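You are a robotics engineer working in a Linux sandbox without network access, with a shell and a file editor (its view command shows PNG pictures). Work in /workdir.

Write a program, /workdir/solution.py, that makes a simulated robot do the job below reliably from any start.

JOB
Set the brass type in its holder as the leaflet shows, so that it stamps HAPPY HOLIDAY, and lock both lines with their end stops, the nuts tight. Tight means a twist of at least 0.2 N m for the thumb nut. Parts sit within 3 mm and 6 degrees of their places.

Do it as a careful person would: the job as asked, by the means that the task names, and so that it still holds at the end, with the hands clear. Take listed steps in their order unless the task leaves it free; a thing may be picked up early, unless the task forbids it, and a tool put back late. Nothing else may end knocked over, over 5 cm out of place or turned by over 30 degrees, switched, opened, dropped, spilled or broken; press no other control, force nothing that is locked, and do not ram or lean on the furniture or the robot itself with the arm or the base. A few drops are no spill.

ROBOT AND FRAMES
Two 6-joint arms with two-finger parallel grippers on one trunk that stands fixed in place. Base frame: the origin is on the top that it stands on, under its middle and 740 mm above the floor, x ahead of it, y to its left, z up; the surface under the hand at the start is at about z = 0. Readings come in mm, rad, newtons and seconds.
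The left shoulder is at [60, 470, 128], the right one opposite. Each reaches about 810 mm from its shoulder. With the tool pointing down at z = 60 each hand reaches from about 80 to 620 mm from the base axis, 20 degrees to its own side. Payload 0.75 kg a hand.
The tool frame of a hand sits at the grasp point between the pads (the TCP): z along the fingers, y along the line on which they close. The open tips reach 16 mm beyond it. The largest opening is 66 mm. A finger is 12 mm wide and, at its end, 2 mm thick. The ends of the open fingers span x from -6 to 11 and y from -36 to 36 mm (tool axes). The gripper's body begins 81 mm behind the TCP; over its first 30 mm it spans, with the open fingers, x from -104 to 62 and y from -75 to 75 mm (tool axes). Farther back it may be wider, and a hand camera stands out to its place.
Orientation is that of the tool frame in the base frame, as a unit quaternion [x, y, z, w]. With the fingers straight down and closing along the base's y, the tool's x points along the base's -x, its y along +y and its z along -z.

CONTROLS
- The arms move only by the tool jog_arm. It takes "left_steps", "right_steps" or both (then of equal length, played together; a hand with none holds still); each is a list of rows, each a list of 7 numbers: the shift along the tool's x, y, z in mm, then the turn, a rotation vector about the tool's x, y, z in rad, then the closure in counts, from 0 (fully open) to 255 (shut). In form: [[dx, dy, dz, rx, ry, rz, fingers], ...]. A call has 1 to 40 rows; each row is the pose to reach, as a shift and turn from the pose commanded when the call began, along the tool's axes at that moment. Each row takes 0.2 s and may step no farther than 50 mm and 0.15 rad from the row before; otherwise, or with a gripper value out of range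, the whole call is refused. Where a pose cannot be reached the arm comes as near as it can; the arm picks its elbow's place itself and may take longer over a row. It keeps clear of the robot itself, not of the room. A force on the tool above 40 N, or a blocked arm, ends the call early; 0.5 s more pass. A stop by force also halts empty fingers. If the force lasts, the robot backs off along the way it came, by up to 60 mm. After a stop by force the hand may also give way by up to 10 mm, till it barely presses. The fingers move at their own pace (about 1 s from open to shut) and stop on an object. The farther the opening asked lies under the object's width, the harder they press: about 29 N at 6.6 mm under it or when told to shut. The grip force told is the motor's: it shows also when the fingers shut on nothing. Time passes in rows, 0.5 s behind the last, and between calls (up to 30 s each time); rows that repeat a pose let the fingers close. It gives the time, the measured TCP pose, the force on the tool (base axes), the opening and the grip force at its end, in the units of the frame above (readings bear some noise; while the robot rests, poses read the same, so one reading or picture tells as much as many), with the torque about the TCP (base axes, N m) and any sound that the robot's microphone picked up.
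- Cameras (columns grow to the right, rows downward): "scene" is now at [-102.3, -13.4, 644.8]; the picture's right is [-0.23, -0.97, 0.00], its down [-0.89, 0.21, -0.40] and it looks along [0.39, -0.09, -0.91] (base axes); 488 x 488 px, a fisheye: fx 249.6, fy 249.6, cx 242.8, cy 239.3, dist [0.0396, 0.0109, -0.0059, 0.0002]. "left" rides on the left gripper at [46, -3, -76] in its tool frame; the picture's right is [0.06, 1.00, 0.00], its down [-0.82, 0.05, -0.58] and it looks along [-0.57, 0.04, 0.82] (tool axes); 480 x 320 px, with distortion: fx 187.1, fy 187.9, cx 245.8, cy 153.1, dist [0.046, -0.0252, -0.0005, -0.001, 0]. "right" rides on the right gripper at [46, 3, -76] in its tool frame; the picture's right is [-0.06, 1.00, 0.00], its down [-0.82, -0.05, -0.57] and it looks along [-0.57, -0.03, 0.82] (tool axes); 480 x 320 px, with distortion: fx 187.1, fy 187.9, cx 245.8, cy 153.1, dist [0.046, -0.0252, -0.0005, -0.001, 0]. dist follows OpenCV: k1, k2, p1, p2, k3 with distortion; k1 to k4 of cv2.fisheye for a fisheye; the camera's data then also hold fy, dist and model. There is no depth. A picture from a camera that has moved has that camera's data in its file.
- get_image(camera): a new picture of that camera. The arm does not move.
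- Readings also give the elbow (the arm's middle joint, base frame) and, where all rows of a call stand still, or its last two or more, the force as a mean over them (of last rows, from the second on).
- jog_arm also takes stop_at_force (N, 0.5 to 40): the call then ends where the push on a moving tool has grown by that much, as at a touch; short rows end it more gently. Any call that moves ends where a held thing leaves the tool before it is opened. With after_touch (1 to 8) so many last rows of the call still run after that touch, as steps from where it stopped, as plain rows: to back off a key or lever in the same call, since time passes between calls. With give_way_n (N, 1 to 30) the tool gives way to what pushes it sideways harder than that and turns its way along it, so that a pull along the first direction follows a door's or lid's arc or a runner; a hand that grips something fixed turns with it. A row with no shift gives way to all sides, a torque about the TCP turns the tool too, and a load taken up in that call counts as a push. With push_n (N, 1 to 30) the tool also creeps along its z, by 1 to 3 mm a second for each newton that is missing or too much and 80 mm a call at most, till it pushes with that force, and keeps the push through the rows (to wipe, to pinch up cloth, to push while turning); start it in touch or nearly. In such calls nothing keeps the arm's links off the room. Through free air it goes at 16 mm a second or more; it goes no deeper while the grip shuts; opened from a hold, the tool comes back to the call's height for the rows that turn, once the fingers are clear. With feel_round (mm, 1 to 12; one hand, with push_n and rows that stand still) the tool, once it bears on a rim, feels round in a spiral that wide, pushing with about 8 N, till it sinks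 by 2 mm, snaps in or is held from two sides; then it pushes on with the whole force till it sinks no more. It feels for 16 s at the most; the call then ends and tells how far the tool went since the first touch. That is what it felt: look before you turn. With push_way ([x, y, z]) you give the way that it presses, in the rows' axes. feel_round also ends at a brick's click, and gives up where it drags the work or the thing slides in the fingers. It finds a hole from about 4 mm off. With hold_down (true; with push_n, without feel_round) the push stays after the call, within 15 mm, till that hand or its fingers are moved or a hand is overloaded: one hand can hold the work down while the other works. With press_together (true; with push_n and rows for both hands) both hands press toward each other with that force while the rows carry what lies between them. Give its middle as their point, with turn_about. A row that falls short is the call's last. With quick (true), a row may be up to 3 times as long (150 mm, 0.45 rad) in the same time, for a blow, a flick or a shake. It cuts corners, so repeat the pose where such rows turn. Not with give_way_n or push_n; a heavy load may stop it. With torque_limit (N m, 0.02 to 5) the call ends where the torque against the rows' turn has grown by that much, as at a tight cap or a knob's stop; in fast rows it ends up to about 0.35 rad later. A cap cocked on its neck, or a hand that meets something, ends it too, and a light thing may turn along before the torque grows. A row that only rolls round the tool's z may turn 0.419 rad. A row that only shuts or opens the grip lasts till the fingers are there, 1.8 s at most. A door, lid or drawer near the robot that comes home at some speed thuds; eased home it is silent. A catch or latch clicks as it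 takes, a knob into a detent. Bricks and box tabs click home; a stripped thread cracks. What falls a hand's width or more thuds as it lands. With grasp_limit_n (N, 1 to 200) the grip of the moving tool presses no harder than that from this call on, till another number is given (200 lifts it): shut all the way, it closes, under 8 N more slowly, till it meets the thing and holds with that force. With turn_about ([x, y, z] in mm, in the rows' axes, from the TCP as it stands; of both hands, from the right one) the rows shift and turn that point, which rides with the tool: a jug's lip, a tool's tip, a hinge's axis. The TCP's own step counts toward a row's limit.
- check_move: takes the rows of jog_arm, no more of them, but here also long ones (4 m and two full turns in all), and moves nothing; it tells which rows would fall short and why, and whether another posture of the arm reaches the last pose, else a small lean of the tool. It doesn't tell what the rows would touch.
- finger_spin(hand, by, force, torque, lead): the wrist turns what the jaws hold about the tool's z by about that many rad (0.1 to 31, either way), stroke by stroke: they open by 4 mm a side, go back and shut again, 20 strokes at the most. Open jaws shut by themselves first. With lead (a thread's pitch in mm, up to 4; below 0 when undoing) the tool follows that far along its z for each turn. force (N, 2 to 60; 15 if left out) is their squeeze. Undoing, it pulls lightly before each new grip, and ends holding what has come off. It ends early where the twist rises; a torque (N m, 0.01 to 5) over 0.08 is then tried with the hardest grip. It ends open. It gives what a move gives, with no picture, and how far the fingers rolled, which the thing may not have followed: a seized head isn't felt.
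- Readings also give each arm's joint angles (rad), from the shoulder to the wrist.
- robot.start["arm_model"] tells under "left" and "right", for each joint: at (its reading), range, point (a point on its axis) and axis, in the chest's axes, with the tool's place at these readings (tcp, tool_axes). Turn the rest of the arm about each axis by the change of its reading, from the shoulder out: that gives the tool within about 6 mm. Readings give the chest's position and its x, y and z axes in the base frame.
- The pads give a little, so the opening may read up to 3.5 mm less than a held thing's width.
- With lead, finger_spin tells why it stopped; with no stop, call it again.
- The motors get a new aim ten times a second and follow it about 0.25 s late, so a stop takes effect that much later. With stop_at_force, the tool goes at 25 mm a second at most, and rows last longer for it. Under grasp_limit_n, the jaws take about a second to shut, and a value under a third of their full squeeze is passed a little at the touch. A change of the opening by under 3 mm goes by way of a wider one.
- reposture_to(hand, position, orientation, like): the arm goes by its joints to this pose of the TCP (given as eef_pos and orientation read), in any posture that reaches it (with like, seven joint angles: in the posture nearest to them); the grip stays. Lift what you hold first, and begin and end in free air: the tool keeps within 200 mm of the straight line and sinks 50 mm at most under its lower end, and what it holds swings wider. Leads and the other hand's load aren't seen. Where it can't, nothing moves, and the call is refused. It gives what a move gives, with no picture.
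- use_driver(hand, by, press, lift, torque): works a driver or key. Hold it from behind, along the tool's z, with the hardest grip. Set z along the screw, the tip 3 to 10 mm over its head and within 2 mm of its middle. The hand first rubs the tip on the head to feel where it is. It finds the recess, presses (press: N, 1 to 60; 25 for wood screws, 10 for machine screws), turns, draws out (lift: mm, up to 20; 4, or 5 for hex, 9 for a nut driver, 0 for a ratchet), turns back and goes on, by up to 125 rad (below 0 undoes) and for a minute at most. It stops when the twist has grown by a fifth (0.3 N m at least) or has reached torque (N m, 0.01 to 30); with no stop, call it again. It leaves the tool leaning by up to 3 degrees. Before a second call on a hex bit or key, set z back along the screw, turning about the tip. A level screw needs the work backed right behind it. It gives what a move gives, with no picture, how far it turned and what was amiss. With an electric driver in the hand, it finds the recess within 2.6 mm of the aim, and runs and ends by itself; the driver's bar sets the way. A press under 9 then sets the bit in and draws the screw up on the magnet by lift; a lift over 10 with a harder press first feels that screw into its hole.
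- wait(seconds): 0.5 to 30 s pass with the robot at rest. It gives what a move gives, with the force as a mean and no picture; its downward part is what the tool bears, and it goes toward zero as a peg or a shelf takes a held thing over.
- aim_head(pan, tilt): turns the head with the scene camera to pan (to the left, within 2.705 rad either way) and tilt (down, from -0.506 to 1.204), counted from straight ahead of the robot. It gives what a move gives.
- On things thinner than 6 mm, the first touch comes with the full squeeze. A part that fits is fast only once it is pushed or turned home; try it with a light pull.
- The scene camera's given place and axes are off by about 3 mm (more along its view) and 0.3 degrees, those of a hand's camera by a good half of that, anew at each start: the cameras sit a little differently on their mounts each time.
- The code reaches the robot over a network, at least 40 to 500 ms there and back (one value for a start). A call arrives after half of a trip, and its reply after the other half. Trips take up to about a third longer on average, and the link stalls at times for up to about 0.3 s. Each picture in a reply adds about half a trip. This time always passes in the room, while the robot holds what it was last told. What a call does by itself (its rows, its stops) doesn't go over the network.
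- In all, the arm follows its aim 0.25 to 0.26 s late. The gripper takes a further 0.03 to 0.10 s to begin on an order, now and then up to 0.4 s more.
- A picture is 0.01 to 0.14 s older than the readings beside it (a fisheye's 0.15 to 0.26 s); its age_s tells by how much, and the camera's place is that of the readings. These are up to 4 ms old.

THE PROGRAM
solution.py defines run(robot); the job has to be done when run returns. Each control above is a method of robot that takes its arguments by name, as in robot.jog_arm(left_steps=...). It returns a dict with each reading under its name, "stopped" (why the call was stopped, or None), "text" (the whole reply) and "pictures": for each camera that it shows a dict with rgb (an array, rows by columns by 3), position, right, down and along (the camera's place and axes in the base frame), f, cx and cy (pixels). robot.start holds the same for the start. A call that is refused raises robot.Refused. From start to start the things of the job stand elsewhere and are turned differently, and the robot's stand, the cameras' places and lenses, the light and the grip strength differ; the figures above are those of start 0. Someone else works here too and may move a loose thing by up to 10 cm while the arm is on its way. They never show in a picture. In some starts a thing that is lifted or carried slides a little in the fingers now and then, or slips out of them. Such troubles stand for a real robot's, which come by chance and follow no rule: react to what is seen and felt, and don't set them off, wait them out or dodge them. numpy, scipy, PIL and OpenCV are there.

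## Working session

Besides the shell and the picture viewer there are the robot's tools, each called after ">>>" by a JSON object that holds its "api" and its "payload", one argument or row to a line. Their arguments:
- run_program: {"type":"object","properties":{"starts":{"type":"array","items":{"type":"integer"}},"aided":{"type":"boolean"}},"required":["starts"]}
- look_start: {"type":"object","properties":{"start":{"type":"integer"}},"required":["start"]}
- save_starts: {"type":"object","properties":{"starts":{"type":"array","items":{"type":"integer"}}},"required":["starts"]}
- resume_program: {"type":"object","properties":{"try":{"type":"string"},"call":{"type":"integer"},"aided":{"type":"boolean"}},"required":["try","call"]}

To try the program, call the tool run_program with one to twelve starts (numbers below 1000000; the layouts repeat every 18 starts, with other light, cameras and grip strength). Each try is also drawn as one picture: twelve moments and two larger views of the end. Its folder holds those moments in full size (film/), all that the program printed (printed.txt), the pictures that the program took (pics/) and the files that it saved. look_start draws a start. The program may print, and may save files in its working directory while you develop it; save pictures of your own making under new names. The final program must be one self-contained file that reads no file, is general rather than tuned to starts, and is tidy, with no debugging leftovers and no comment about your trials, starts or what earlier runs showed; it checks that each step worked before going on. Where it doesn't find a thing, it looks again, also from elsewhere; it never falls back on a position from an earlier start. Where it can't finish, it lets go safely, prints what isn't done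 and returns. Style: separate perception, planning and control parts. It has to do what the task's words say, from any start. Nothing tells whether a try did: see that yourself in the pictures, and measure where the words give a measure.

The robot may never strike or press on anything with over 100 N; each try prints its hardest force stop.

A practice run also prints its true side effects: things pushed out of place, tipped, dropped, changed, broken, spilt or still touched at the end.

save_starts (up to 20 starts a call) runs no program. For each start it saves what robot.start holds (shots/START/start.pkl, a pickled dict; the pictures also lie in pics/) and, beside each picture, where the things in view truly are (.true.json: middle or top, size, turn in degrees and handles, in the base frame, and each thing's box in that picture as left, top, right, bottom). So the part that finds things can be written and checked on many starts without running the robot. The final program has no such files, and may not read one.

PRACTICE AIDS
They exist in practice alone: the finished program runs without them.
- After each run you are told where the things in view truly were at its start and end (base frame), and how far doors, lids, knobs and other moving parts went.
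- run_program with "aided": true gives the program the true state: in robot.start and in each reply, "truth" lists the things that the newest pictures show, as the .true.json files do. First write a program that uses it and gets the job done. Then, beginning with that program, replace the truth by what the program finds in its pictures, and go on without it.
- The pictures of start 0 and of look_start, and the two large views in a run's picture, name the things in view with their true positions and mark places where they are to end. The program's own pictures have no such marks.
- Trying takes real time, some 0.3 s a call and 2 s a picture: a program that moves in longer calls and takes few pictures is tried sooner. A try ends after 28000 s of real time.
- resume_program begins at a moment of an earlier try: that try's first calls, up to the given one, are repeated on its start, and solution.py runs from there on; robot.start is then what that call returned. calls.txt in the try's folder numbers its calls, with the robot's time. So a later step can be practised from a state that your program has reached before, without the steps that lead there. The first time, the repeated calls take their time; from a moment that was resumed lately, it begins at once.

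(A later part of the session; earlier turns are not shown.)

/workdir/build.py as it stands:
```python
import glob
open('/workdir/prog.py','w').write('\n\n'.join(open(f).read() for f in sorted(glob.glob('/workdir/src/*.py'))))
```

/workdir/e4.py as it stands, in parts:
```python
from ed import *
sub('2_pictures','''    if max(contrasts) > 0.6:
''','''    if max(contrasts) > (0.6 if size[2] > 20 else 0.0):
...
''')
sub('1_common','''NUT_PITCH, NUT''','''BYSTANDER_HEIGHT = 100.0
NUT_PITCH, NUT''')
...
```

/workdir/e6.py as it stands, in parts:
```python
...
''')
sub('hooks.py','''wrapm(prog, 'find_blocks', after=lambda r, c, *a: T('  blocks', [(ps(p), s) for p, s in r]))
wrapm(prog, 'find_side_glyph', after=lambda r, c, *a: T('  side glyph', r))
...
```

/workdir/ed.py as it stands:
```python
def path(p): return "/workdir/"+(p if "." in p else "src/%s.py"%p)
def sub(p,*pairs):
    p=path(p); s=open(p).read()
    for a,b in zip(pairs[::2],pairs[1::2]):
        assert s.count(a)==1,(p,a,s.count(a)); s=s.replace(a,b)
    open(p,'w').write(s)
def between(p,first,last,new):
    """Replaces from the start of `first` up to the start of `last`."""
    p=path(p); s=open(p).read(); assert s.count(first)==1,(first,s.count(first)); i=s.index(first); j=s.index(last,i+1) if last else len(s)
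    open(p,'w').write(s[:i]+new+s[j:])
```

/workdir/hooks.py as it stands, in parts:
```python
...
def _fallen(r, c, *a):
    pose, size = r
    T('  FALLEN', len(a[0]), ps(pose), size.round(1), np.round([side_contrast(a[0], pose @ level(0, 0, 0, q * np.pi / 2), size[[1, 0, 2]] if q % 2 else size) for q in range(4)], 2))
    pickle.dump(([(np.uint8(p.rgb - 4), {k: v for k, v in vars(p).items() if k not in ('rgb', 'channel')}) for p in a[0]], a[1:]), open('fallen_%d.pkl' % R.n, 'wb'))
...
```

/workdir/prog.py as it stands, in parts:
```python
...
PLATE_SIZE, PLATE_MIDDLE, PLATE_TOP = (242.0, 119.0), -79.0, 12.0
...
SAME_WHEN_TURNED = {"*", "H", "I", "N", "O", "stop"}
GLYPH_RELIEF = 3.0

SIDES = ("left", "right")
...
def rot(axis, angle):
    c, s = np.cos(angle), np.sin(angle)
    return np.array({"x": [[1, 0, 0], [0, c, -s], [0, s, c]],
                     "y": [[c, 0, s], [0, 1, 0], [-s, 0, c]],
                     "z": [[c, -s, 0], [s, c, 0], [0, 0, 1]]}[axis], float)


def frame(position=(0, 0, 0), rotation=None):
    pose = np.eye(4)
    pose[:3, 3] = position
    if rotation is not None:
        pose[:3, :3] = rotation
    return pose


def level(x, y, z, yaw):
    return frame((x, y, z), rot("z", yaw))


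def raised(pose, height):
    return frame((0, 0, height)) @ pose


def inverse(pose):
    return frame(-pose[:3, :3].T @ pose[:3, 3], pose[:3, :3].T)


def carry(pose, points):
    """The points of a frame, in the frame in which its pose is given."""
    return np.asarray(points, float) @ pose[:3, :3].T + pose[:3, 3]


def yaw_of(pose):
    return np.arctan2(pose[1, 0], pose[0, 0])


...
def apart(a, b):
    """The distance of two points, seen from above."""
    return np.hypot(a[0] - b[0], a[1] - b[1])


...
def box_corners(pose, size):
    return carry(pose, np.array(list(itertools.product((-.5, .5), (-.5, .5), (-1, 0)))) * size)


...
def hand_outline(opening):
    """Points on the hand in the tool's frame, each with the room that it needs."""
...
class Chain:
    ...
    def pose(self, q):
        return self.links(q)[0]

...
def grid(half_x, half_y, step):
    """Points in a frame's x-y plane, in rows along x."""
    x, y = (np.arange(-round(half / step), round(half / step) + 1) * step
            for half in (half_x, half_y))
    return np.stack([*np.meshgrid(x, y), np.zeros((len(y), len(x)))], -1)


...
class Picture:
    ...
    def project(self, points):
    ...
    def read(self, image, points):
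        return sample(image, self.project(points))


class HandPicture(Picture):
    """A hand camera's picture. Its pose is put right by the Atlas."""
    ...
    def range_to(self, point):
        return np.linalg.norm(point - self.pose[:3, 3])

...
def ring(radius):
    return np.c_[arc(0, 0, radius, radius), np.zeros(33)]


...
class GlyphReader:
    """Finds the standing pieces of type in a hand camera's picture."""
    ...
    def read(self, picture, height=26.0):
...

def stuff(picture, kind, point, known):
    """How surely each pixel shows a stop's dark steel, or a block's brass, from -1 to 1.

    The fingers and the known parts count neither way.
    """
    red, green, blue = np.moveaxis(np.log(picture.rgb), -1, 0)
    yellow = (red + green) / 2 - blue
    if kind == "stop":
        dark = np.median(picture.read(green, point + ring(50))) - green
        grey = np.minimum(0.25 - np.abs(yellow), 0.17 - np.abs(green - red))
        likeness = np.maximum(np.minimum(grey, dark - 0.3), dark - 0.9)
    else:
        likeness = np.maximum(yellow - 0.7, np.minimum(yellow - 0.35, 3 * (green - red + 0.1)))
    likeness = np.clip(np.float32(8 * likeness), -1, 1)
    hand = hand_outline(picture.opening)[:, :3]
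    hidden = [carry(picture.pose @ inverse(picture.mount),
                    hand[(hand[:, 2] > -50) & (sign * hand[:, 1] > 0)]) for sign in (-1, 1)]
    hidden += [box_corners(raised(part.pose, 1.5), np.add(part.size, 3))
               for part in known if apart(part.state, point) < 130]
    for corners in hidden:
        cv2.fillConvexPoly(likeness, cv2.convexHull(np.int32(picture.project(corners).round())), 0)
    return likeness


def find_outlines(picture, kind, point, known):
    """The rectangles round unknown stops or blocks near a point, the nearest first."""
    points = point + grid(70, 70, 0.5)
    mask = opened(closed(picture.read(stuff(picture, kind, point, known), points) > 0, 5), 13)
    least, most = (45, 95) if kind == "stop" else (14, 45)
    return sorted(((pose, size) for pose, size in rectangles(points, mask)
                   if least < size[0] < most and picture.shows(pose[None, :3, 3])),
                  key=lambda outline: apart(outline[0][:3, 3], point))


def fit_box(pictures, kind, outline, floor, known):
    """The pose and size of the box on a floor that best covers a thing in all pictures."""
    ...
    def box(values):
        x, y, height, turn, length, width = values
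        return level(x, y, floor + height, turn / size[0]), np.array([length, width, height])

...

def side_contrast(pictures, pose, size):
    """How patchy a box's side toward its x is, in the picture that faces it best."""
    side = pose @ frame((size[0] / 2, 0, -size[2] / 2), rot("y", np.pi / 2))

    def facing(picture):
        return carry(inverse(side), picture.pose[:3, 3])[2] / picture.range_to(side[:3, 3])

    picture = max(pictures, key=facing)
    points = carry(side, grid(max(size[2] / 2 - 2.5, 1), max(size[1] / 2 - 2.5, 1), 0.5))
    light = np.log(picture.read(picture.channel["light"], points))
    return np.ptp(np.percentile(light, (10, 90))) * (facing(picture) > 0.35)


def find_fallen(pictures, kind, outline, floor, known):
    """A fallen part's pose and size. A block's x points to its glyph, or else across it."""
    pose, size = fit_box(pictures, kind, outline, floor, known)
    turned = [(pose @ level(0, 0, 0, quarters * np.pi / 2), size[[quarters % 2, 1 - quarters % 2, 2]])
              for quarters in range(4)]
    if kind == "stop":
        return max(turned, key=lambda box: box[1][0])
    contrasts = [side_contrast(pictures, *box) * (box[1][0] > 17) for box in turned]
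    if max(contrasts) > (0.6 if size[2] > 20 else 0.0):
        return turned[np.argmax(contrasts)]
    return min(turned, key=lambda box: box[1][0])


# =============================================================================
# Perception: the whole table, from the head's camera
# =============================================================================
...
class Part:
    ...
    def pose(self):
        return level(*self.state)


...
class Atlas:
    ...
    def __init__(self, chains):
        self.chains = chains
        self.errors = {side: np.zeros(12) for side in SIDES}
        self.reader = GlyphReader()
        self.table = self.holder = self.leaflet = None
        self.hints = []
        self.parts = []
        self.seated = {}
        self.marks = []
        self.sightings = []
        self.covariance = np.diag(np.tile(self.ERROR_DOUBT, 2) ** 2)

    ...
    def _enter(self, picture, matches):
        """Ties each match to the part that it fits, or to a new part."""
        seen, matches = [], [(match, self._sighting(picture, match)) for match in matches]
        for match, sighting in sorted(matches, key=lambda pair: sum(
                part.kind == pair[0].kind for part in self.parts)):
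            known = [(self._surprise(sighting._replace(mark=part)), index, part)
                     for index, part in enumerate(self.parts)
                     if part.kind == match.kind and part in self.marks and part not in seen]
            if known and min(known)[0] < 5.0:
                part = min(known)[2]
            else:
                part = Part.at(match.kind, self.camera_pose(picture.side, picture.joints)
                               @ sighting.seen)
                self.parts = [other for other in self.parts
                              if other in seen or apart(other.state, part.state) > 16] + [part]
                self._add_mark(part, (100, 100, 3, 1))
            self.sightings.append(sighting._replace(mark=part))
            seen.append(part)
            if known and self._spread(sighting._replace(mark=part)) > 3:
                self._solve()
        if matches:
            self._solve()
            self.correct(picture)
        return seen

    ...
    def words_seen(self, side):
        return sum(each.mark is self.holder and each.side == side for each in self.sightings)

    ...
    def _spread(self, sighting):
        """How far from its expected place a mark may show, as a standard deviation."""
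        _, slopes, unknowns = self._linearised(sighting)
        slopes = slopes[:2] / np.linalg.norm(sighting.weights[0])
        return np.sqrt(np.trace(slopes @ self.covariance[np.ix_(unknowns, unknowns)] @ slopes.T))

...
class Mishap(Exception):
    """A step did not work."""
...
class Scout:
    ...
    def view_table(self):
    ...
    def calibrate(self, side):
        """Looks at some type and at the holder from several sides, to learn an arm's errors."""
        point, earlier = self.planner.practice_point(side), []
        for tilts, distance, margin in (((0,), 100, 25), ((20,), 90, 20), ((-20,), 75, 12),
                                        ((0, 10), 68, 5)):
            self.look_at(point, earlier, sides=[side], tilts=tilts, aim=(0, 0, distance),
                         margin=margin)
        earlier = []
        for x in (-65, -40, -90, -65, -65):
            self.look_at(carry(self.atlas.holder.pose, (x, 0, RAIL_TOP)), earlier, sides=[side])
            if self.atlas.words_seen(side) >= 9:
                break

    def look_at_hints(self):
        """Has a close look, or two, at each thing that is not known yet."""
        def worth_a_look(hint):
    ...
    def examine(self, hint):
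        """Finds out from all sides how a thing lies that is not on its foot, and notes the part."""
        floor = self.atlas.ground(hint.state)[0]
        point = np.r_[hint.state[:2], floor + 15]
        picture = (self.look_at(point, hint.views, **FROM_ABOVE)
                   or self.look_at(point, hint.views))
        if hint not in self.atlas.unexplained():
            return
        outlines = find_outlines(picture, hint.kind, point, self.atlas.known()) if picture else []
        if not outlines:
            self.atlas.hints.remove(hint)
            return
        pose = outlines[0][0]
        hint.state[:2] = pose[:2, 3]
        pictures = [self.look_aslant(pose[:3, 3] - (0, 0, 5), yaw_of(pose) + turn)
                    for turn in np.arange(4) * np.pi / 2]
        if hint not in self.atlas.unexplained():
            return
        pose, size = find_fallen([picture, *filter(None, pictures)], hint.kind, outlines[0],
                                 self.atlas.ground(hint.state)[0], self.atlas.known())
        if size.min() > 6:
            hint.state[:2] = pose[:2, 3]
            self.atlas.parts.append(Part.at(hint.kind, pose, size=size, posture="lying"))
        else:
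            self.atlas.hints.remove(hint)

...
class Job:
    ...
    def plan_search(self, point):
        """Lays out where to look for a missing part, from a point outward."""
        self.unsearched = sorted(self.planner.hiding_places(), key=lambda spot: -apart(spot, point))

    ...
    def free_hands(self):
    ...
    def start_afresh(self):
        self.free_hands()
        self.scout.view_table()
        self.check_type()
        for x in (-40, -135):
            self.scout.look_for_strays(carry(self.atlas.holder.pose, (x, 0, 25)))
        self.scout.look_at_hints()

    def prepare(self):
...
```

```bash
cd /workdir && python3 - <<'E'
from ed import *
sub('7_job','size=size, posture="lying"','size=tuple(size), posture="lying"')
E
python3 build.py; for s in 0 4 8 9 10; do echo == $s; grep -c CANNOT runs/017_start$s/trace.txt; grep -E "TRUTH" runs/017_start$s/trace.txt | tail -1 | cut -c1-250;  grep -E "FALLEN|checkpoint|MISHAP" runs/017_start$s/trace.txt | cut -c1-150; done
cat > t36.py <<'E'
import sys,pickle,glob
import dev
from prog import *
np.set_printoptions(suppress=True,linewidth=200,precision=2)
def load(f):
    ps,args=pickle.load(open(f,'rb')); out=[]
    for rgb,v in ps:
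        p=HandPicture.__new__(HandPicture); vars(p).update(v); p.rgb=np.float32(rgb)+4
        r,g,b=np.moveaxis(p.rgb,-1,0); p.channel={'light':.35*r+.6*g+.05*b}; out.append(p)
    return out,args
if __name__=='__main__':
  ims=[]
  for f in sys.argv[1:]:
    ps,args=load(f); pose,size=find_fallen(ps,*args); P=pose[:3,3]-(0,0,size[2]/2)
    print(f[5:],pose[:3,3].round(1),'%.0f'%np.degrees(yaw_of(pose)),size.round(1),np.round([side_contrast(ps,pose@level(0,0,0,q*np.pi/2),size[[1,0,2]] if q%2 else size) for q in range(4)],2))
    row=[]
    for p in (ps+[ps[0]]*5)[:5]:
        h=40 if args[0]!='stop' else 70; k=77/h
        u,v=p.project(P).astype(int); im=cv2.copyMakeBorder(np.uint8(np.clip(p.rgb,0,255))[...,::-1],h,h,h,h,0)[v:v+2*h,u:u+2*h]
        im=cv2.resize(im,(154,154),interpolation=cv2.INTER_CUBIC)
        for j,q in enumerate((p.project(box_corners(pose,size))-(u-h,v-h)+.5)*k-.5): cv2.circle(im,tuple(q.round().astype(int)),1,(0,0,255) if j>=4 else (255,0,0),-1)
        row.append(im)
    ims.append(np.hstack(row))
  if len(ims)%2: ims.append(ims[0]*0)
  cv2.imwrite('v/a.png',np.vstack([np.hstack(ims[i:i+2]) for i in range(0,len(ims),2)]))
E
python3 t36.py runs/017*/fallen*.pkl >/dev/null
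```

```text
== 0
0
[331 1168s] TRUTH [('o', [227.0, -237.0, 16.0], 90, 96.0), ('i', [526.0, -459.0, 5.0], 90, -102.0), ('d', [248.0, 66.0, 24.0], 90, -165.0)]
[221 742s] === checkpoint afresh
[297 1031s] === checkpoint 0 O
[323 1143s]   FALLEN 5 [273.2  83.2  34.1] yaw 80 [20.8 -0.  19.1] [0.38 1.36 0.09 0.07]
[392 1376s]   FALLEN 3 [ 527.6 -428.3   11.4] yaw -179 [20.9 21.8 11.4] [1.03 0.   0.   0.15]
== 4
0
[194 649s] TRUTH [('o', [436.0, -173.0, 9.0], 90, 155.0), ('l', [403.0, 284.0, 7.0], 90, 174.0), ('i', [431.0, 447.0, 5.0], 90, 76.0), ('stop', [446.0, 362.0, 5.0], 180, -123.0)]
[157 515s] === checkpoint afresh
[189 630s] === checkpoint 0 O
[226 780s]   FALLEN 5 [ 434.2 -178.3   18.2] yaw -26 [20.7 21.4 18.2] [1.93 0.28 0.29 0.28]
== 8
0
[251 800s] TRUTH [('o', [380.0, -24.0, 9.0], 90, -51.0), ('i', [248.0, -235.0, 10.0], 90, -93.0), ('d', [357.0, -10.0, 9.0], 90, -117.0)]
[97 315s] MISHAP the right arm stopped: stopped in row 9 (right hand): the held thing left the tool; the commanded pose is now the measured one
[181 523s] === checkpoint afresh
[234 729s] === checkpoint 0 O
[282 924s]   FALLEN 5 [ 247.4 -233.1   13.7] yaw 174 [21.7 22.3  8.7] [1.27 0.13 0.5  0.15]
== 9
0
[221 645s] TRUTH [('o', [497.0, 198.0, 9.0], 90, 108.0), ('l', [113.0, 158.0, 7.0], 90, -169.0), ('d', [100.0, 89.0, 9.0], 90, 89.0), ('stop', [123.0, 181.0, 11.0], 135, -10.0)]
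[166 479s] MISHAP nut is not between the fingers as it should be
[168 484s] === checkpoint afresh
[215 631s] === checkpoint 0 O
[277 817s]   FALLEN 4 [102.2  89.   16.9] yaw 49 [21.5 20.8 16.9] [1.49 0.23 0.   0.27]
== 10
0
[211 668s] TRUTH [('o', [354.0, -268.0, 17.0], 93, -7.0), ('i', [45.0, -163.0, 5.0], 90, 19.0), ('d', [122.0, -58.0, 12.0], 180, 149.0), ('nut', [302.0, -177.0, 13.0], 90, -157.0)]
[167 509s] === checkpoint afresh
[204 644s] === checkpoint 0 O
[259 840s]   FALLEN 5 [ 349.9 -269.7   25.3] yaw 66 [20.  20.8 20.3] [1.44 0.07 0.23 1.41]
```

View /workdir/v/a.png

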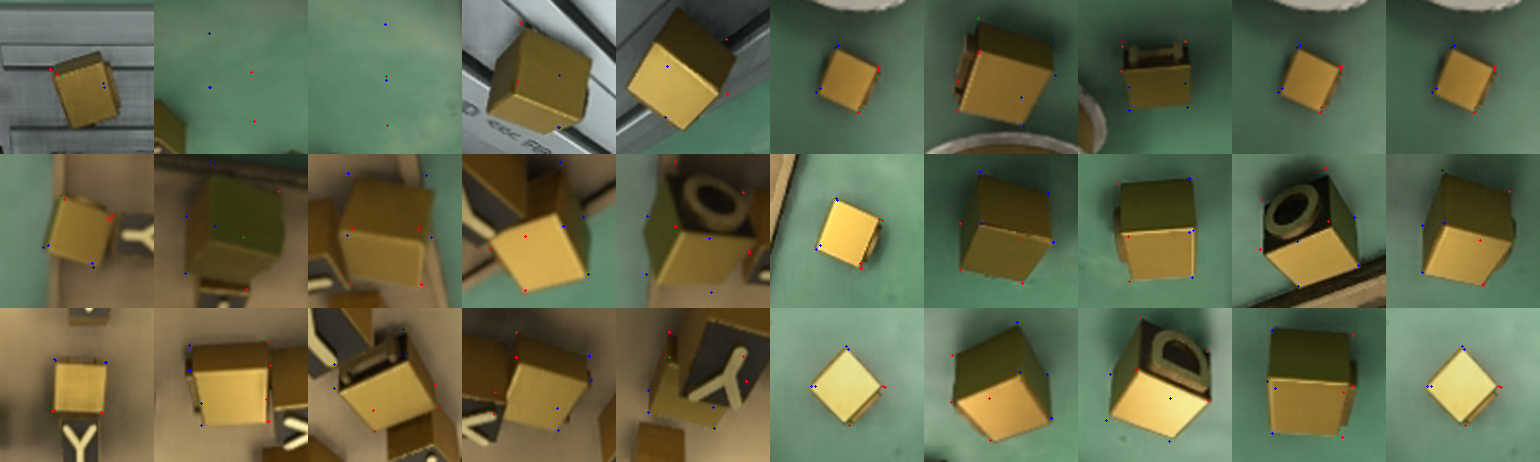

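```bash
cd /workdir && grep -E "  seen|DROP|checkpoint|picture" runs/017_start0/trace.txt | awk '{n=substr($1,2)+0} n>215 && n<330' | sed -E 's/ +/ /g; s/parts [0-9]+ unexpl [0-9]+ //; s/\[ /[/g' | cut -c1-150 | awk '/picture/{p=$4" "$5" "$6" "$7; next}{print p, $0}' | cut -c1-175
```

```text
 [220 739s] DROP nut table [360. 440.]
 [221 742s] === checkpoint afresh
left [263.2 35.9 94.6] [230 762s] seen LA words 14 off [2.57 0.41 -0.47 3. 1.51 2. ] [0.1 0.87 -1.4 ] holder [247.27 -15.06] -86.55
left [251.1 100.9 95. [232 771s] seen words 17 off [2.57 0.4 -0.47 3. 1.51 2. ] [0.08 0.86 -1.3 ] holder [247.35 -15.1 ] -86.54
left [260.6 66.2 102.6] [234 774s] seen P words 21 off [2.56 0.41 -0.48 3. 1.52 2. ] [0.06 0.84 -1.38] holder [247.26 -15.11] -86.56
right [251.7 53. 104.5] [240 797s] seen P words 0 off [4.52 -0.01 -0.11 -1.56 -0.1 -4.28] [-1.46 0.67 1.04] holder [247.26 -15.11] -86.56
left [376. 74. 91.6] [245 819s] seen L words 21 off [2.56 0.37 -0.42 3.01 1.47 1.97] [0.04 0.86 -1.36] holder [247.27 -15.04] -86.54
left [374.2 74.7 91.7] [248 831s] seen LP words 21 off [2.57 0.37 -0.43 3.01 1.47 1.98] [0.06 0.89 -1.31] holder [247.35 -15.05] -86.54
left [370.4 153.1 87.5] [251 843s] seen LP words 21 off [2.57 0.39 -0.46 3. 1.49 1.97] [0.05 0.92 -1.31] holder [247.4 -15.12] -86.53
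left [370. 153.3 90.1] [254 854s] seen LP words 21 off [2.57 0.38 -0.43 3. 1.48 1.99] [0.06 0.94 -1.3 ] holder [247.31 -15.05] -86.54
left [357.8 413.7 94.2] [256 862s] seen words 21 off [2.57 0.38 -0.43 3. 1.48 1.99] [0.06 0.94 -1.3 ] holder [247.31 -15.05] -86.54
left [355. 414.1 91.2] [259 873s] seen H words 21 off [2.57 0.37 -0.43 2.98 1.48 1.99] [0.02 0.92 -1.25] holder [247.29 -15.07] -86.53
right [527.6 -439.6 90.7] [265 901s] seen words 0 off [4.5 -0.01 -0.11 -1.56 -0.1 -4.28] [-1.46 0.67 1.04] holder [247.29 -15.07] -86.53
right [498.8 -439.2 79.3] [267 908s] seen words 0 off [4.5 -0.01 -0.11 -1.56 -0.1 -4.28] [-1.46 0.67 1.04] holder [247.29 -15.07] -86.53
right [407.5 -262. 92.1] [269 916s] seen * words 0 off [4.5 -0.01 -0.11 -1.56 -0.1 -4.28] [-1.46 0.67 1.03] holder [247.29 -15.07] -86.53
right [410.6 -262.9 92.1] [272 926s] seen Y* words 0 off [4.5 -0.01 -0.11 -1.55 -0.1 -4.29] [-1.42 0.66 1.02] holder [247.29 -15.07] -86.53
right [233.4 -235.9 95.1] [274 933s] seen YY words 0 off [4.51 -0.02 -0.09 -1.56 -0.11 -4.28] [-1.43 0.67 1.04] holder [247.24 -15.09] -86.54
right [232.9 -233.8 95.6] [277 944s] seen YY words 0 off [4.52 -0.05 -0.06 -1.56 -0.13 -4.31] [-1.38 0.63 1.09] holder [247.16 -15.13] -86.55
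right [262.3 -123.4 96.9] [280 955s] seen AA words 0 off [4.52 -0.05 -0.06 -1.56 -0.12 -4.31] [-1.37 0.62 1.11] holder [247.15 -15.13] -86.55
right [263. -120.5 97.1] [283 966s] seen NYAA words 0 off [4.52 -0.06 -0.05 -1.56 -0.12 -4.31] [-1.4 0.61 1.12] holder [247.11 -15.15] -86.55
left [288.8 72.2 92.8] [288 987s] seen P words 24 off [2.56 0.39 -0.45 2.99 1.48 2.01] [0.06 0.93 -1.27] holder [247.21 -15.2 ] -86.57
left [288.4 72.2 92.2] [291 998s] seen words 27 off [2.55 0.38 -0.44 2.99 1.47 2. ] [0.05 0.95 -1.28] holder [247.23 -15.22] -86.55
right [-47.6 -121.9 75.3] [297 1031s] seen (stop) words 0 off [4.51 -0.06 -0.05 -1.56 -0.12 -4.31] [-1.41 0.61 1.12] holder [247.24 -15.22] -86.55
right [-47.6 -121.9 75.3] [297 1031s] === checkpoint 0 O
left [237.4 63.7 101.2] [305 1066s] seen A words 30 off [2.56 0.39 -0.44 2.94 1.5 2.04] [0.01 0.93 -1.3 ] holder [246.92 -15.21] -86.55
right [266.3 76.2 61.2] [312 1099s] seen words 0 off [4.57 -0.06 -0.05 -1.56 -0.12 -4.31] [-1.41 0.61 1.12] holder [246.92 -15.21] -86.55
right [268.1 75.1 61. [314 1107s] seen words 0 off [4.57 -0.06 -0.05 -1.56 -0.12 -4.31] [-1.41 0.61 1.12] holder [246.92 -15.21] -86.55
left [270.7 81.6 61.9] [320 1131s] seen words 34 off [2.54 0.43 -0.42 2.96 1.45 2.03] [0.07 0.99 -1.62] holder [246.9 -15.25] -86.54
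left [265.7 83.2 63. [323 1143s] seen words 36 off [2.57 0.35 -0.35 2.97 1.36 2.01] [0.05 0.97 -1.51] holder [247.28 -15.18] -86.50
left [297.5 92.4 101. [326 1154s] seen P words 39 off [2.56 0.34 -0.33 2.97 1.35 2.01] [0.02 0.95 -1.51] holder [247.15 -15.16] -86.52
```

```bash
cd /workdir && grep -E "  seen|DROP|checkpoint|picture|SURVEY" runs/017_start0/trace.txt | awk '{n=substr($1,2)+0} n<90' | sed -E 's/ +/ /g; s/parts [0-9]+ unexpl [0-9]+ //; s/\[ /[/g' | cut -c1-150 | awk '/picture/{p=$4" "$5" "$6" "$7; next}{print p, $0}' | cut -c1-175 | head -22; grep -E "  seen" runs/016_start0/trace.txt | sed -n '1p;5p;9p;10p;16p'| sed -E 's/ +/ /g' | cut -c1-170
```

```text
left [278.6 292.3 129. [12 36s] seen H words 0 off [0. -0.03 -0.03 -0.01 -0.02 -0. ] [0. 0. -0.01] holder [222. -29.] -90.00
left [251.5 275. 111.9] [15 48s] seen PPH words 0 off [-0.02 0.05 -0.24 3.26 0.91 1.34] [-0.14 0.42 -0.16] holder [222. -29.] -90.00
left [277.9 264.9 99.2] [18 66s] seen EHP words 0 off [-0.02 0.3 -0.45 3.08 1.46 1.49] [-0.12 0.76 -0.8 ] holder [222. -29.] -90.00
left [278.5 290.6 94.9] [21 76s] seen HEHP words 0 off [-0.01 0.21 -0.3 3.02 1.3 1.8 ] [0.08 0.89 -1.22] holder [222. -29.] -90.00
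left [221.8 37.4 87.7] [24 82s] seen DA words 4 off [-0.45 0.41 -0.52 3.03 1.43 1.95] [-0.02 0.85 -0.93] holder [221.82 -24.76] -89.52
left [221.9 14.4 85.5] [28 93s] seen D words 7 off [-0.46 0.38 -0.52 3.03 1.41 1.89] [-0.08 0.77 -0.68] holder [221.86 -25.11] -89.43
left [220.6 64.5 83.6] [32 110s] seen words 10 off [-0.44 0.38 -0.52 3.05 1.42 2.14] [-0.09 0.82 -0.73] holder [222. -24.92] -89.65
right [228.4 -169.1 129.2] [38 132s] seen NYA words 0 off [1.87 0.12 0.3 6.37 2.35 -4.7 ] [0.05 0.38 0.06] holder [226.35 -23.67] -89.19
right [197.7 -169. 112.1] [42 144s] seen NAAY words 0 off [4.44 0.18 0.36 0.44 0.01 -4.05] [-0.24 -1.22 -0.71] holder [240.21 -18.76] -87.56
right [214.2 -145.1 98.9] [46 163s] seen ONYY words 0 off [5.17 -0.15 0.49 -0.62 0.31 -2.02] [-1.45 -0.06 0.04] holder [240.35 -18.83] -87.57
right [228.9 -169.6 94.4] [50 173s] seen OYYA words 0 off [4.85 -0.47 0.7 -1.55 -0.41 -4.42] [-1.14 0.6 0.96] holder [244.32 -17.22] -87.05
right [231.8 30.5 81.1] [53 179s] seen L words 0 off [4.86 -0.64 0.85 -1.55 -0.51 -4.47] [-1.06 0.54 0.93] holder [244.14 -17.31] -87.07
right [244.4 22.3 85.6] [57 191s] seen D words 0 off [4.87 -0.68 0.89 -1.54 -0.54 -4.47] [-1.02 0.53 0.93] holder [244.1 -17.33] -87.08
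right [257.8 42.3 73.1] [62 211s] seen DA words 0 off [4.92 -0.73 0.96 -1.51 -0.55 -4.35] [-1.01 0.53 0.94] holder [243.69 -17.49] -87.13
right [241.6 46.4 86. [66 226s] seen L words 0 off [4.8 -0.59 0.69 -1.54 -0.49 -4.36] [-0.89 0.59 1.09] holder [244.9 -16.89] -86.99
right [242.1 48.1 85.1] [70 238s] seen LA words 0 off [4.72 -0.41 0.4 -1.52 -0.33 -4.27] [-0.97 0.73 0.87] holder [245.73 -16.45] -86.88
left [374.2 74. 93.5] [76 261s] seen L words 10 off [2.34 0.4 -0.53 3.05 1.43 2.05] [-0.1 0.82 -0.78] holder [245.77 -16.43] -86.88
left [373.3 73.6 87.3] [79 271s] seen LP words 10 off [2.37 0.37 -0.52 3.08 1.4 2.11] [-0.08 0.76 -0.73] holder [246.1 -16.39] -86.91
left [370.5 154.5 94. [82 284s] seen PL words 10 off [2.34 0.36 -0.46 3.06 1.42 2.03] [-0.02 0.9 -0.88] holder [245.64 -16.18] -86.85
left [369.1 153.9 89.6] [85 294s] seen LP words 10 off [2.33 0.37 -0.46 3.04 1.46 2.03] [0.05 0.92 -1.12] holder [245.44 -16.03] -86.85
right [368.2 -113.1 93.8] [88 313s] seen O words 0 off [4.71 -0.31 0.29 -1.53 -0.25 -4.32] [-1.01 0.68 1.19] holder [245.82 -15.86] -86.81
[12 37s] seen H parts 1 unexpl 19 words 0 off [ 0. -0. -0. -0. -0. -0.] [ 0. 0. -0.] holder [219.7 -28.96] -90.97
[33 81s] seen D parts 5 unexpl 15 words 4 off [-0.76 0.45 -0.66 2.96 1.5 1.39] [-0.27 0.84 -0.53] holder [219.61 -26.24] -89.30
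[74 141s] seen ANY parts 8 unexpl 12 words 0 off [ 0.01 0.24 -0.13 -0.98 -0.04 -1.42] [-0.76 0.23 -0.1 ] holder [219.86 -25.7 ] -89.88
[86 149s] seen ONY parts 10 unexpl 10 words 0 off [ 0.01 -0.18 0.17 -1.48 -0.17 -2.45] [-1.04 0.58 0.16] holder [219.86 -25.7 ] -89.88
[136 223s] seen EHP parts 13 unexpl 7 words 11 off [-0.88 0.52 -0.87 3.03 1.49 2.1 ] [-0.16 0.96 0.28] holder [218.68 -27.61] -90.01
```

```bash
cd /workdir && cat > t37.py <<'E'
from t36 import *
rows=[]
for f in sys.argv[1:]:
    ps,args=load(f); pose,size=find_fallen(ps,*args); P=pose[:3,3]-(0,0,size[2]/2); r1=[];r2=[]
    for p in (ps+[ps[0]]*5)[:5]:
        h=50; k=3
        u,v=p.project(P).astype(int); cut=lambda a: cv2.resize(cv2.copyMakeBorder(a,h,h,h,h,0)[v:v+2*h,u:u+2*h],None,fx=k,fy=k,interpolation=cv2.INTER_CUBIC)
        im=cut(np.uint8(np.clip(p.rgb*1.3,0,255))[...,::-1]); m=cv2.cvtColor(cut(np.uint8(127+127*stuff(p,args[0],P,args[3]))),cv2.COLOR_GRAY2BGR)
        q=((p.project(box_corners(pose,size))-(u-h,v-h)+.5)*k-.5).round().astype(np.int32)
        for i in (im,m): cv2.polylines(i,[cv2.convexHull(q)],True,(0,0,255),1); cv2.polylines(i,[q[[1,3,7,5]]],True,(255,0,0),1)
        cv2.putText(im,p.side,(3,14),0,.5,(0,0,255),1); r1.append(im); r2.append(m)
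    rows+=[np.hstack(r1),np.hstack(r2)]
cv2.imwrite('v/a.png',np.vstack(rows))
E
python3 t37.py runs/017_start10/fallen*.pkl runs/017_start8/fallen*.pkl
```

```text
(no output)
```

View /workdir/v/a.png

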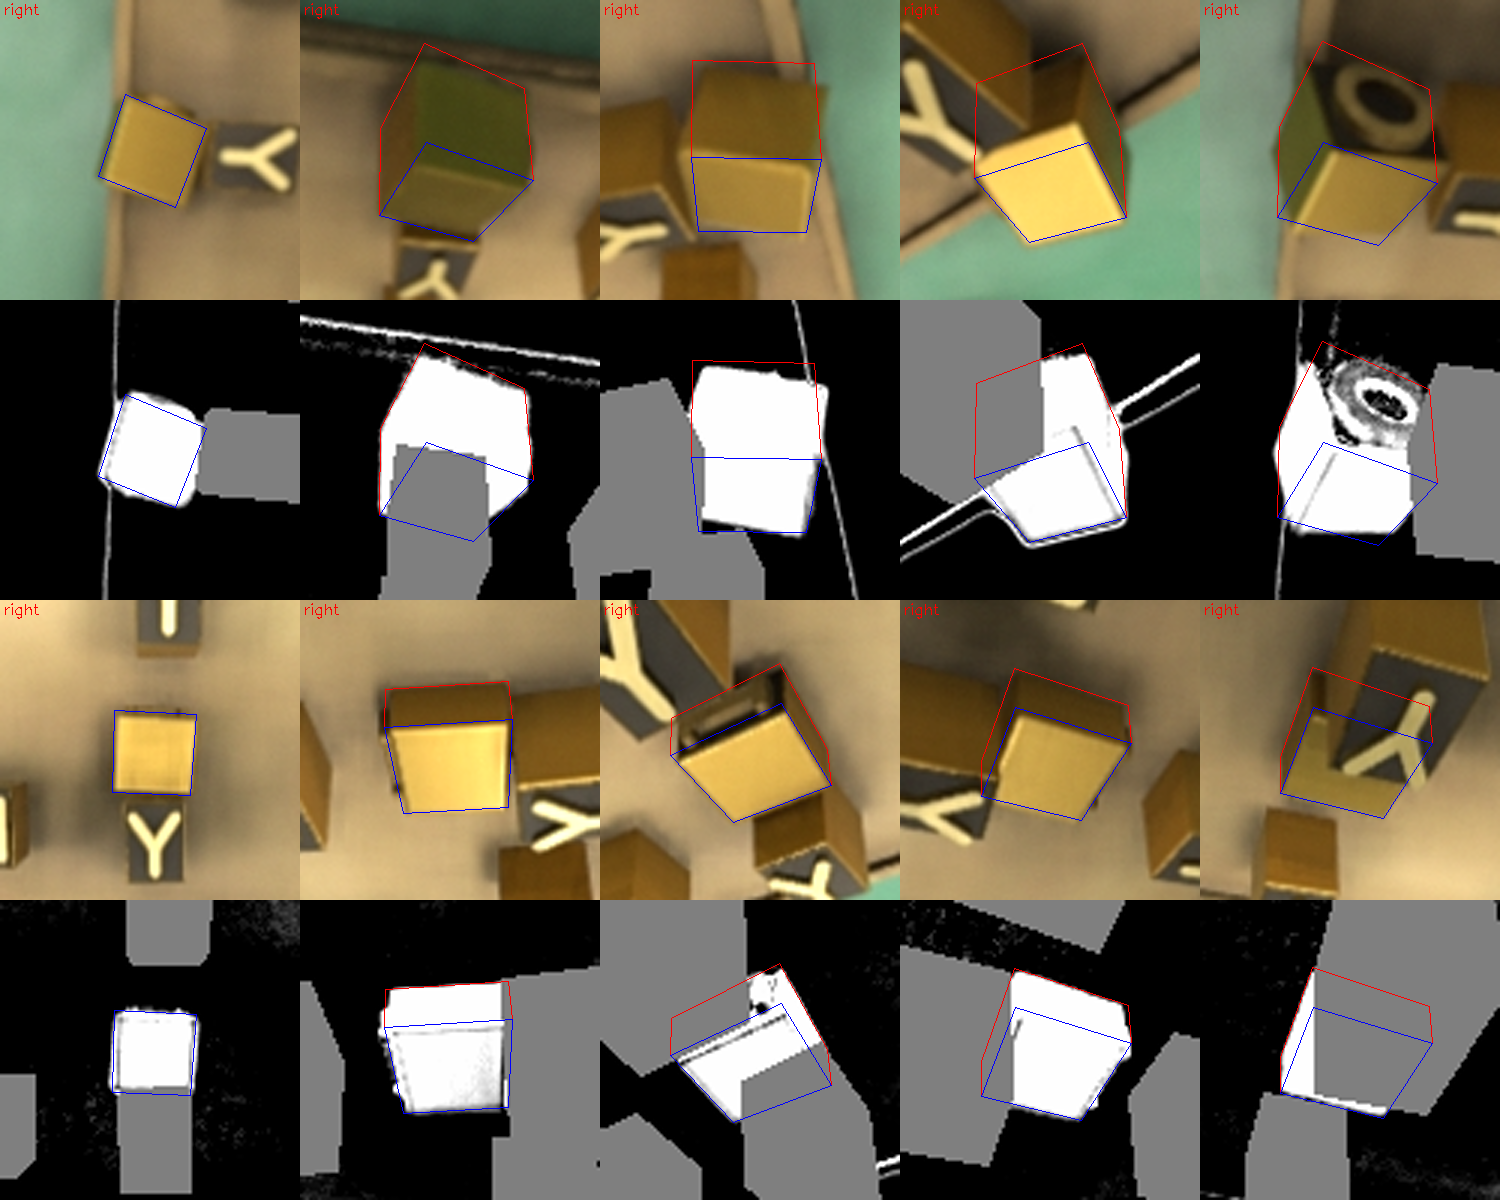

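```bash
cd /workdir && cat > e7.py <<'E'
from ed import *
between('2_pictures','def stuff(','def find_outlines','''def hidden(picture, parts, margin):
    """The pixels that the fingers or some parts cover."""
    hand, tool = hand_outline(picture.opening)[:, :3], picture.pose @ inverse(picture.mount)
    solids = [carry(tool, hand[(hand[:, 2] > -50) & (sign * hand[:, 1] > 0)]) for sign in (-1, 1)]
    solids += [box_corners(raised(part.pose, margin), np.add(part.size, 2 * margin))
               for part in parts if picture.range_to(part.state[:3]) < 280]
    mask = np.zeros(picture.rgb.shape[:2], np.float32)
    for corners in solids:
        cv2.fillConvexPoly(mask, cv2.convexHull(np.int32(picture.project(corners).round())), 1)
    return mask


def stuff(picture, kind, point, known):
    """How surely each pixel shows a stop's dark steel, or a block's brass, from -1 to 1."""
    red, green, blue = np.moveaxis(np.log(picture.rgb), -1, 0)
    yellow = (red + green) / 2 - blue
    if kind == "stop":
        dark = np.median(picture.read(green, point + ring(50))) - green
        grey = np.minimum(0.25 - np.abs(yellow), 0.17 - np.abs(green - red))
        likeness = np.maximum(np.minimum(grey, dark - 0.3), dark - 0.9)
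    else:
        likeness = np.maximum(yellow - 0.7, np.minimum(yellow - 0.35, 3 * (green - red + 0.1)))
    return np.clip(np.float32(8 * likeness), -1, 1) * (1 - hidden(picture, known, 1.5))


''')
between('2_pictures','def side_contrast(','def find_fallen','''def side_contrast(pictures, pose, size, known):
    """How patchy a box's side toward its x is, in the picture that shows most of it."""
    side = pose @ frame((size[0] / 2, 0, -size[2] / 2), rot("y", np.pi / 2))
    points = carry(side, grid(max(size[2] / 2 - 2.5, 1), max(size[1] / 2 - 2.5, 1), 0.5))
    found = []
    for picture in pictures:
        distance = picture.range_to(side[:3, 3])
        nearer = [part for part in known if picture.range_to(part.state[:3]) < distance]
        shown = picture.read(hidden(picture, nearer, 0.8), points) == 0
        facing = carry(inverse(side), picture.pose[:3, 3])[2] / distance
        if facing > 0.35 and shown.mean() > 0.3:
            light = np.log(picture.read(picture.channel["light"], points)[shown])
            found.append((facing * shown.mean(), np.ptp(np.percentile(light, (10, 90)))))
    return max(found, default=(0, 0))[1]


''')
between('2_pictures','def find_fallen',None,'''def find_fallen(pictures, kind, outline, floor, known):
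    """A fallen part's pose and size. A block's x points to its glyph, or else across it."""
    pose, size = fit_box(pictures, kind, outline, floor, known)
    turned = [(pose @ level(0, 0, 0, quarters * np.pi / 2), size[[1, 0, 2] if quarters % 2 else ...])
              for quarters in range(4)]
    if kind == "stop":
        return max(turned, key=lambda box: box[1][0])
    contrasts = [side_contrast(pictures, *box, known) * (box[1][0] > 17) for box in turned]
    if max(contrasts) > 0.7:
        return turned[np.argmax(contrasts)]
    if size[2] < 20:
        return turned[np.argmax([contrasts[quarters - 2] - contrasts[quarters] / 2
                                 for quarters in range(4)])]
    return min(turned, key=lambda box: box[1][0])
''')
sub('2_pictures','''    if size[2] < 20:
        return turned[np.argmax([contrasts[quarters - 2] - contrasts[quarters] / 2
                                 for quarters in range(4)])]
''','''    if size[2] < 20:
        return turned[np.argmin(contrasts)]
''','''    turned = [(pose @ level(0, 0, 0, quarters * np.pi / 2), size[[1, 0, 2] if quarters % 2 else ...])
              for quarters in range(4)]
''','''    sizes = size, size[[1, 0, 2]]
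    turned = [(pose @ level(0, 0, 0, turn * np.pi / 2), sizes[turn % 2]) for turn in range(4)]
''','''    """A fallen part's pose and size. A block's x points to its glyph, or else across it."""
''','''    """A fallen part's pose and size.

    A block's x points to its glyph. If none shows, it points to a hidden side of a low block, and
    across a high one, which may be upside down or a nut on its rim.
    """
''')
sub('4_atlas','''        self.chains = chains
        self.errors = {side: np.zeros(12) for side in SIDES}
        self.reader = GlyphReader()
''','''        self.chains = chains
        self.reader = GlyphReader()
        self.clear()

    def clear(self):
        self.errors = {side: np.zeros(12) for side in SIDES}
''','''            if known and min(known)[0] < 5.0:
                part = min(known)[2]
''','''            if known and min(known)[0] < 5.0:
                part = min(known)[2]
                if part.kind in TWINS and self._spread(sighting._replace(mark=part)) > 9:
                    continue
''')
sub('1_common','''GLYPH_RELIEF = 3.0
''','''TWINS = {"*", "A", "H", "P", "Y", "stop", "nut"}
GLYPH_RELIEF = 3.0
''')
sub('7_job','''            if self.atlas.words_seen(side) >= 9:
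                break
''','''            if self.atlas.words_seen(side) >= 9:
                break
        if self.atlas.words_seen(side) < 4:
            raise Mishap(f"the {side} hand does not find the holder where it should be")
''','''        self.free_hands()
        self.scout.view_table()
        self.plan_search(carry(self.atlas.holder.pose, (PLATE_MIDDLE, 0, 0)))
        for side in SIDES:
            if self.atlas.words_seen(side) < 9:
                self.scout.calibrate(side)
''','''        self.atlas.clear()
        self.free_hands()
        self.scout.view_table()
        self.plan_search(carry(self.atlas.holder.pose, (PLATE_MIDDLE, 0, 0)))
        for side in SIDES:
            self.scout.calibrate(side)
''')
sub('hooks.py','if q % 2 else size) for q','if q % 2 else size, a[-1]) for q')
sub('t36.py','if q%2 else size) for q','if q%2 else size,args[-1]) for q')
E
python3 e7.py; python3 build.py;  python3 t36.py runs/017*/fallen*.pkl; grep -n "def prepare" -A12 prog.py | head -5; echo '{"try":"017_start9","call":215}' > resume.json
```

```text
017_start0/fallen_323.pkl [273.2  83.3  34. ] 170 [-0.1 20.3 19. ] [1.35 0.09 0.07 0.39]
017_start0/fallen_392.pkl [ 527.6 -428.3   11.4] -179 [20.9 21.8 11.4] [1.03 0.   0.   0.15]
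017_start10/fallen_259.pkl [ 349.9 -269.7   25.3] -24 [20.8 20.  20.3] [1.58 1.44 0.07 0.23]
017_start4/fallen_226.pkl [ 434.2 -178.3   18.2] -26 [20.7 21.4 18.2] [1.93 0.28 0.29 0.28]
017_start8/fallen_282.pkl [ 247.4 -233.1   13.7] 174 [21.7 22.3  8.7] [0.   0.13 0.   0.15]
017_start9/fallen_277.pkl [102.2  89.   16.9] 49 [21.5 20.8 16.9] [1.49 0.23 0.   0.27]
2178:    def prepare(self):
2179-        self.atlas.clear()
2180-        self.free_hands()
2181-        self.scout.view_table()
2182-        self.plan_search(carry(self.atlas.holder.pose, (PLATE_MIDDLE, 0, 0)))
```

```bash
cd /workdir && cat > t38.py <<'E'
from t36 import *
for f in sys.argv[1:]:
    ps,args=load(f); pose,size=find_fallen(ps,*args); print(f[5:])
    for q in range(4):
        P=pose@level(0,0,0,q*np.pi/2); s=size[[1,0,2]] if q%2 else size
        side = P @ frame((s[0] / 2, 0, -s[2] / 2), rot("y", np.pi / 2))
        points = carry(side, grid(max(s[2] / 2 - 2.5, 1), max(s[1] / 2 - 2.5, 1), 0.5))
        for p in ps:
            d=p.range_to(side[:3,3]); facing=carry(inverse(side),p.pose[:3,3])[2]/d
            if facing>.4:
                shown=p.read(hidden(p,[k for k in args[-1] if p.range_to(k.state[:3])<d],.5),points)==0
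                if shown.mean()<.1: continue
                rgb=p.read(p.rgb,points)[shown]; L=p.read(p.channel['light'],points)[shown]; bg=np.median(p.read(p.channel['light'],side[:3,3]*(1,1,0)+ring(35)))
                print('  ',q,'f %.2f sh %.2f'%(facing,shown.mean()),np.percentile(L,(15,50,85)).round(),'bg',bg.round(),'dark %.2f'%np.log(bg/np.percentile(L,15)), 'yellow15 %.2f'%np.percentile(np.log(rgb[:,0]*rgb[:,1])/2-np.log(rgb[:,2]),15))
E
python3 t38.py runs/017*/fallen*.pkl | tail -n +4
```

```text
   1 f 0.54 sh 1.00 [108. 109. 110.] bg 99.0 dark -0.09 yellow15 0.09
   1 f 0.72 sh 1.00 [122. 129. 133.] bg 103.0 dark -0.17 yellow15 0.08
   3 f 0.54 sh 1.00 [60. 67. 82.] bg 91.0 dark 0.42 yellow15 0.45
017_start0/fallen_392.pkl
   0 f 0.69 sh 1.00 [21. 37. 54.] bg 76.0 dark 1.28 yellow15 0.54
   3 f 0.60 sh 1.00 [36. 39. 41.] bg 83.0 dark 0.82 yellow15 1.20
017_start10/fallen_259.pkl
   0 f 0.64 sh 0.45 [31. 37. 97.] bg 104.0 dark 1.22 yellow15 0.99
   1 f 0.60 sh 1.00 [17. 40. 65.] bg 84.0 dark 1.60 yellow15 0.65
   2 f 0.61 sh 1.00 [50. 51. 53.] bg 71.0 dark 0.35 yellow15 1.11
   3 f 0.70 sh 1.00 [58. 66. 70.] bg 110.0 dark 0.64 yellow15 1.33
017_start4/fallen_226.pkl
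   0 f 0.61 sh 1.00 [12. 37. 71.] bg 121.0 dark 2.33 yellow15 0.48
   1 f 0.63 sh 1.00 [46. 53. 59.] bg 91.0 dark 0.67 yellow15 1.14
   2 f 0.63 sh 1.00 [43. 51. 56.] bg 83.0 dark 0.65 yellow15 1.32
   3 f 0.70 sh 1.00 [46. 55. 59.] bg 109.0 dark 0.86 yellow15 1.14
017_start8/fallen_282.pkl
   1 f 0.67 sh 1.00 [55. 58. 62.] bg 128.0 dark 0.84 yellow15 1.46
   2 f 0.58 sh 0.31 [50. 54. 72.] bg 130.0 dark 0.97 yellow15 0.60
   3 f 0.61 sh 1.00 [44. 47. 50.] bg 85.0 dark 0.66 yellow15 1.34
017_start9/fallen_277.pkl
   0 f 0.61 sh 1.00 [ 25.  61. 101.] bg 133.0 dark 1.68 yellow15 0.47
   1 f 0.69 sh 1.00 [43. 50. 53.] bg 105.0 dark 0.89 yellow15 1.14
   3 f 0.60 sh 1.00 [49. 56. 62.] bg 117.0 dark 0.86 yellow15 1.13
```

```bash
cd /workdir && cat > e8.py <<'E'
from ed import *
between('2_pictures','def hidden(','def find_outlines','''def stuff(picture, kind, point, known):
    """How surely each pixel shows a stop's dark steel, or a block's brass, from -1 to 1.

    The fingers and the known parts count neither way.
    """
    red, green, blue = np.moveaxis(np.log(picture.rgb), -1, 0)
    yellow = (red + green) / 2 - blue
    if kind == "stop":
        dark = np.median(picture.read(green, point + ring(50))) - green
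        grey = np.minimum(0.25 - np.abs(yellow), 0.17 - np.abs(green - red))
        likeness = np.maximum(np.minimum(grey, dark - 0.3), dark - 0.9)
    else:
        likeness = np.maximum(yellow - 0.7, np.minimum(yellow - 0.35, 3 * (green - red + 0.1)))
    likeness = np.clip(np.float32(8 * likeness), -1, 1)
    hand, tool = hand_outline(picture.opening)[:, :3], picture.pose @ inverse(picture.mount)
    solids = [carry(tool, hand[(hand[:, 2] > -50) & (sign * hand[:, 1] > 0)]) for sign in (-1, 1)]
    solids += [box_corners(raised(part.pose, 1.5), np.add(part.size, 3))
               for part in known if apart(part.state, point) < 130]
    for corners in solids:
        cv2.fillConvexPoly(likeness, cv2.convexHull(np.int32(picture.project(corners).round())), 0)
    return likeness


''')
between('2_pictures','def side_contrast(','def find_fallen','''def glyph_likeness(pictures, pose, size):
    """How dark and patchy a box's side toward its x is, in the picture that faces it best."""
    side = pose @ frame((size[0] / 2, 0, -size[2] / 2), rot("y", np.pi / 2))

    def facing(picture):
        return carry(inverse(side), picture.pose[:3, 3])[2] / picture.range_to(side[:3, 3])

    picture = max(pictures, key=facing)
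    light = np.log(picture.channel["light"])
    points = carry(side, grid(max(size[2] / 2 - 2.5, 1), max(size[1] / 2 - 2.5, 1), 0.5))
    dark, bright = np.percentile(picture.read(light, points), (15, 85))
    around = np.median(picture.read(light, side[:3, 3] + ring(35)))
    return around - dark + (bright - dark) / 2 if facing(picture) > 0.35 else 1.3


''')
between('2_pictures','def find_fallen',None,'''def find_fallen(pictures, kind, outline, floor, known):
    """A fallen part's pose and size.

    A block's x points to its glyph. If none shows on a high block, which is then upside down or
    a nut on its rim, x points across it.
    """
    pose, size = fit_box(pictures, kind, outline, floor, known)
    sizes = size, size[[1, 0, 2]]
    turned = [(pose @ level(0, 0, 0, turn * np.pi / 2), sizes[turn % 2]) for turn in range(4)]
    if kind == "stop":
        return max(turned, key=lambda box: box[1][0])
    likeness = [glyph_likeness(pictures, *box) * (box[1][0] > 17) for box in turned]
    if max(likeness) > 1.45 or size[2] < 19:
        return turned[np.argmax(likeness)]
    return min(turned, key=lambda box: box[1][0])
''')
sub('hooks.py','side_contrast','glyph_likeness','else size, a[-1]) for q','else size) for q')
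sub('t36.py','side_contrast','glyph_likeness','else size,args[-1]) for q','else size) for q')
E
python3 e8.py; python3 build.py;  python3 t36.py runs/017*/fallen*.pkl; echo 1500 > cap.txt
```

```text
017_start0/fallen_323.pkl [273.2  83.2  34.1] 170 [-0.  20.8 19.1] [ 1.46 -0.09  0.48  1.01]
017_start0/fallen_392.pkl [ 527.6 -428.3   11.4] -179 [20.9 21.8 11.4] [1.82 1.3  1.3  0.86]
017_start10/fallen_259.pkl [ 349.9 -269.7   25.3] 66 [20.  20.8 20.3] [2.29 0.37 0.73 1.64]
017_start4/fallen_226.pkl [ 434.2 -178.3   18.2] -26 [20.7 21.4 18.2] [3.21 0.81 0.87 1.01]
017_start8/fallen_282.pkl [ 247.4 -233.1   13.7] 174 [21.7 22.3  8.7] [1.47 0.88 1.08 0.72]
017_start9/fallen_277.pkl [102.2  89.   16.9] 49 [21.5 20.8 16.9] [2.4  1.   1.3  1.02]
```

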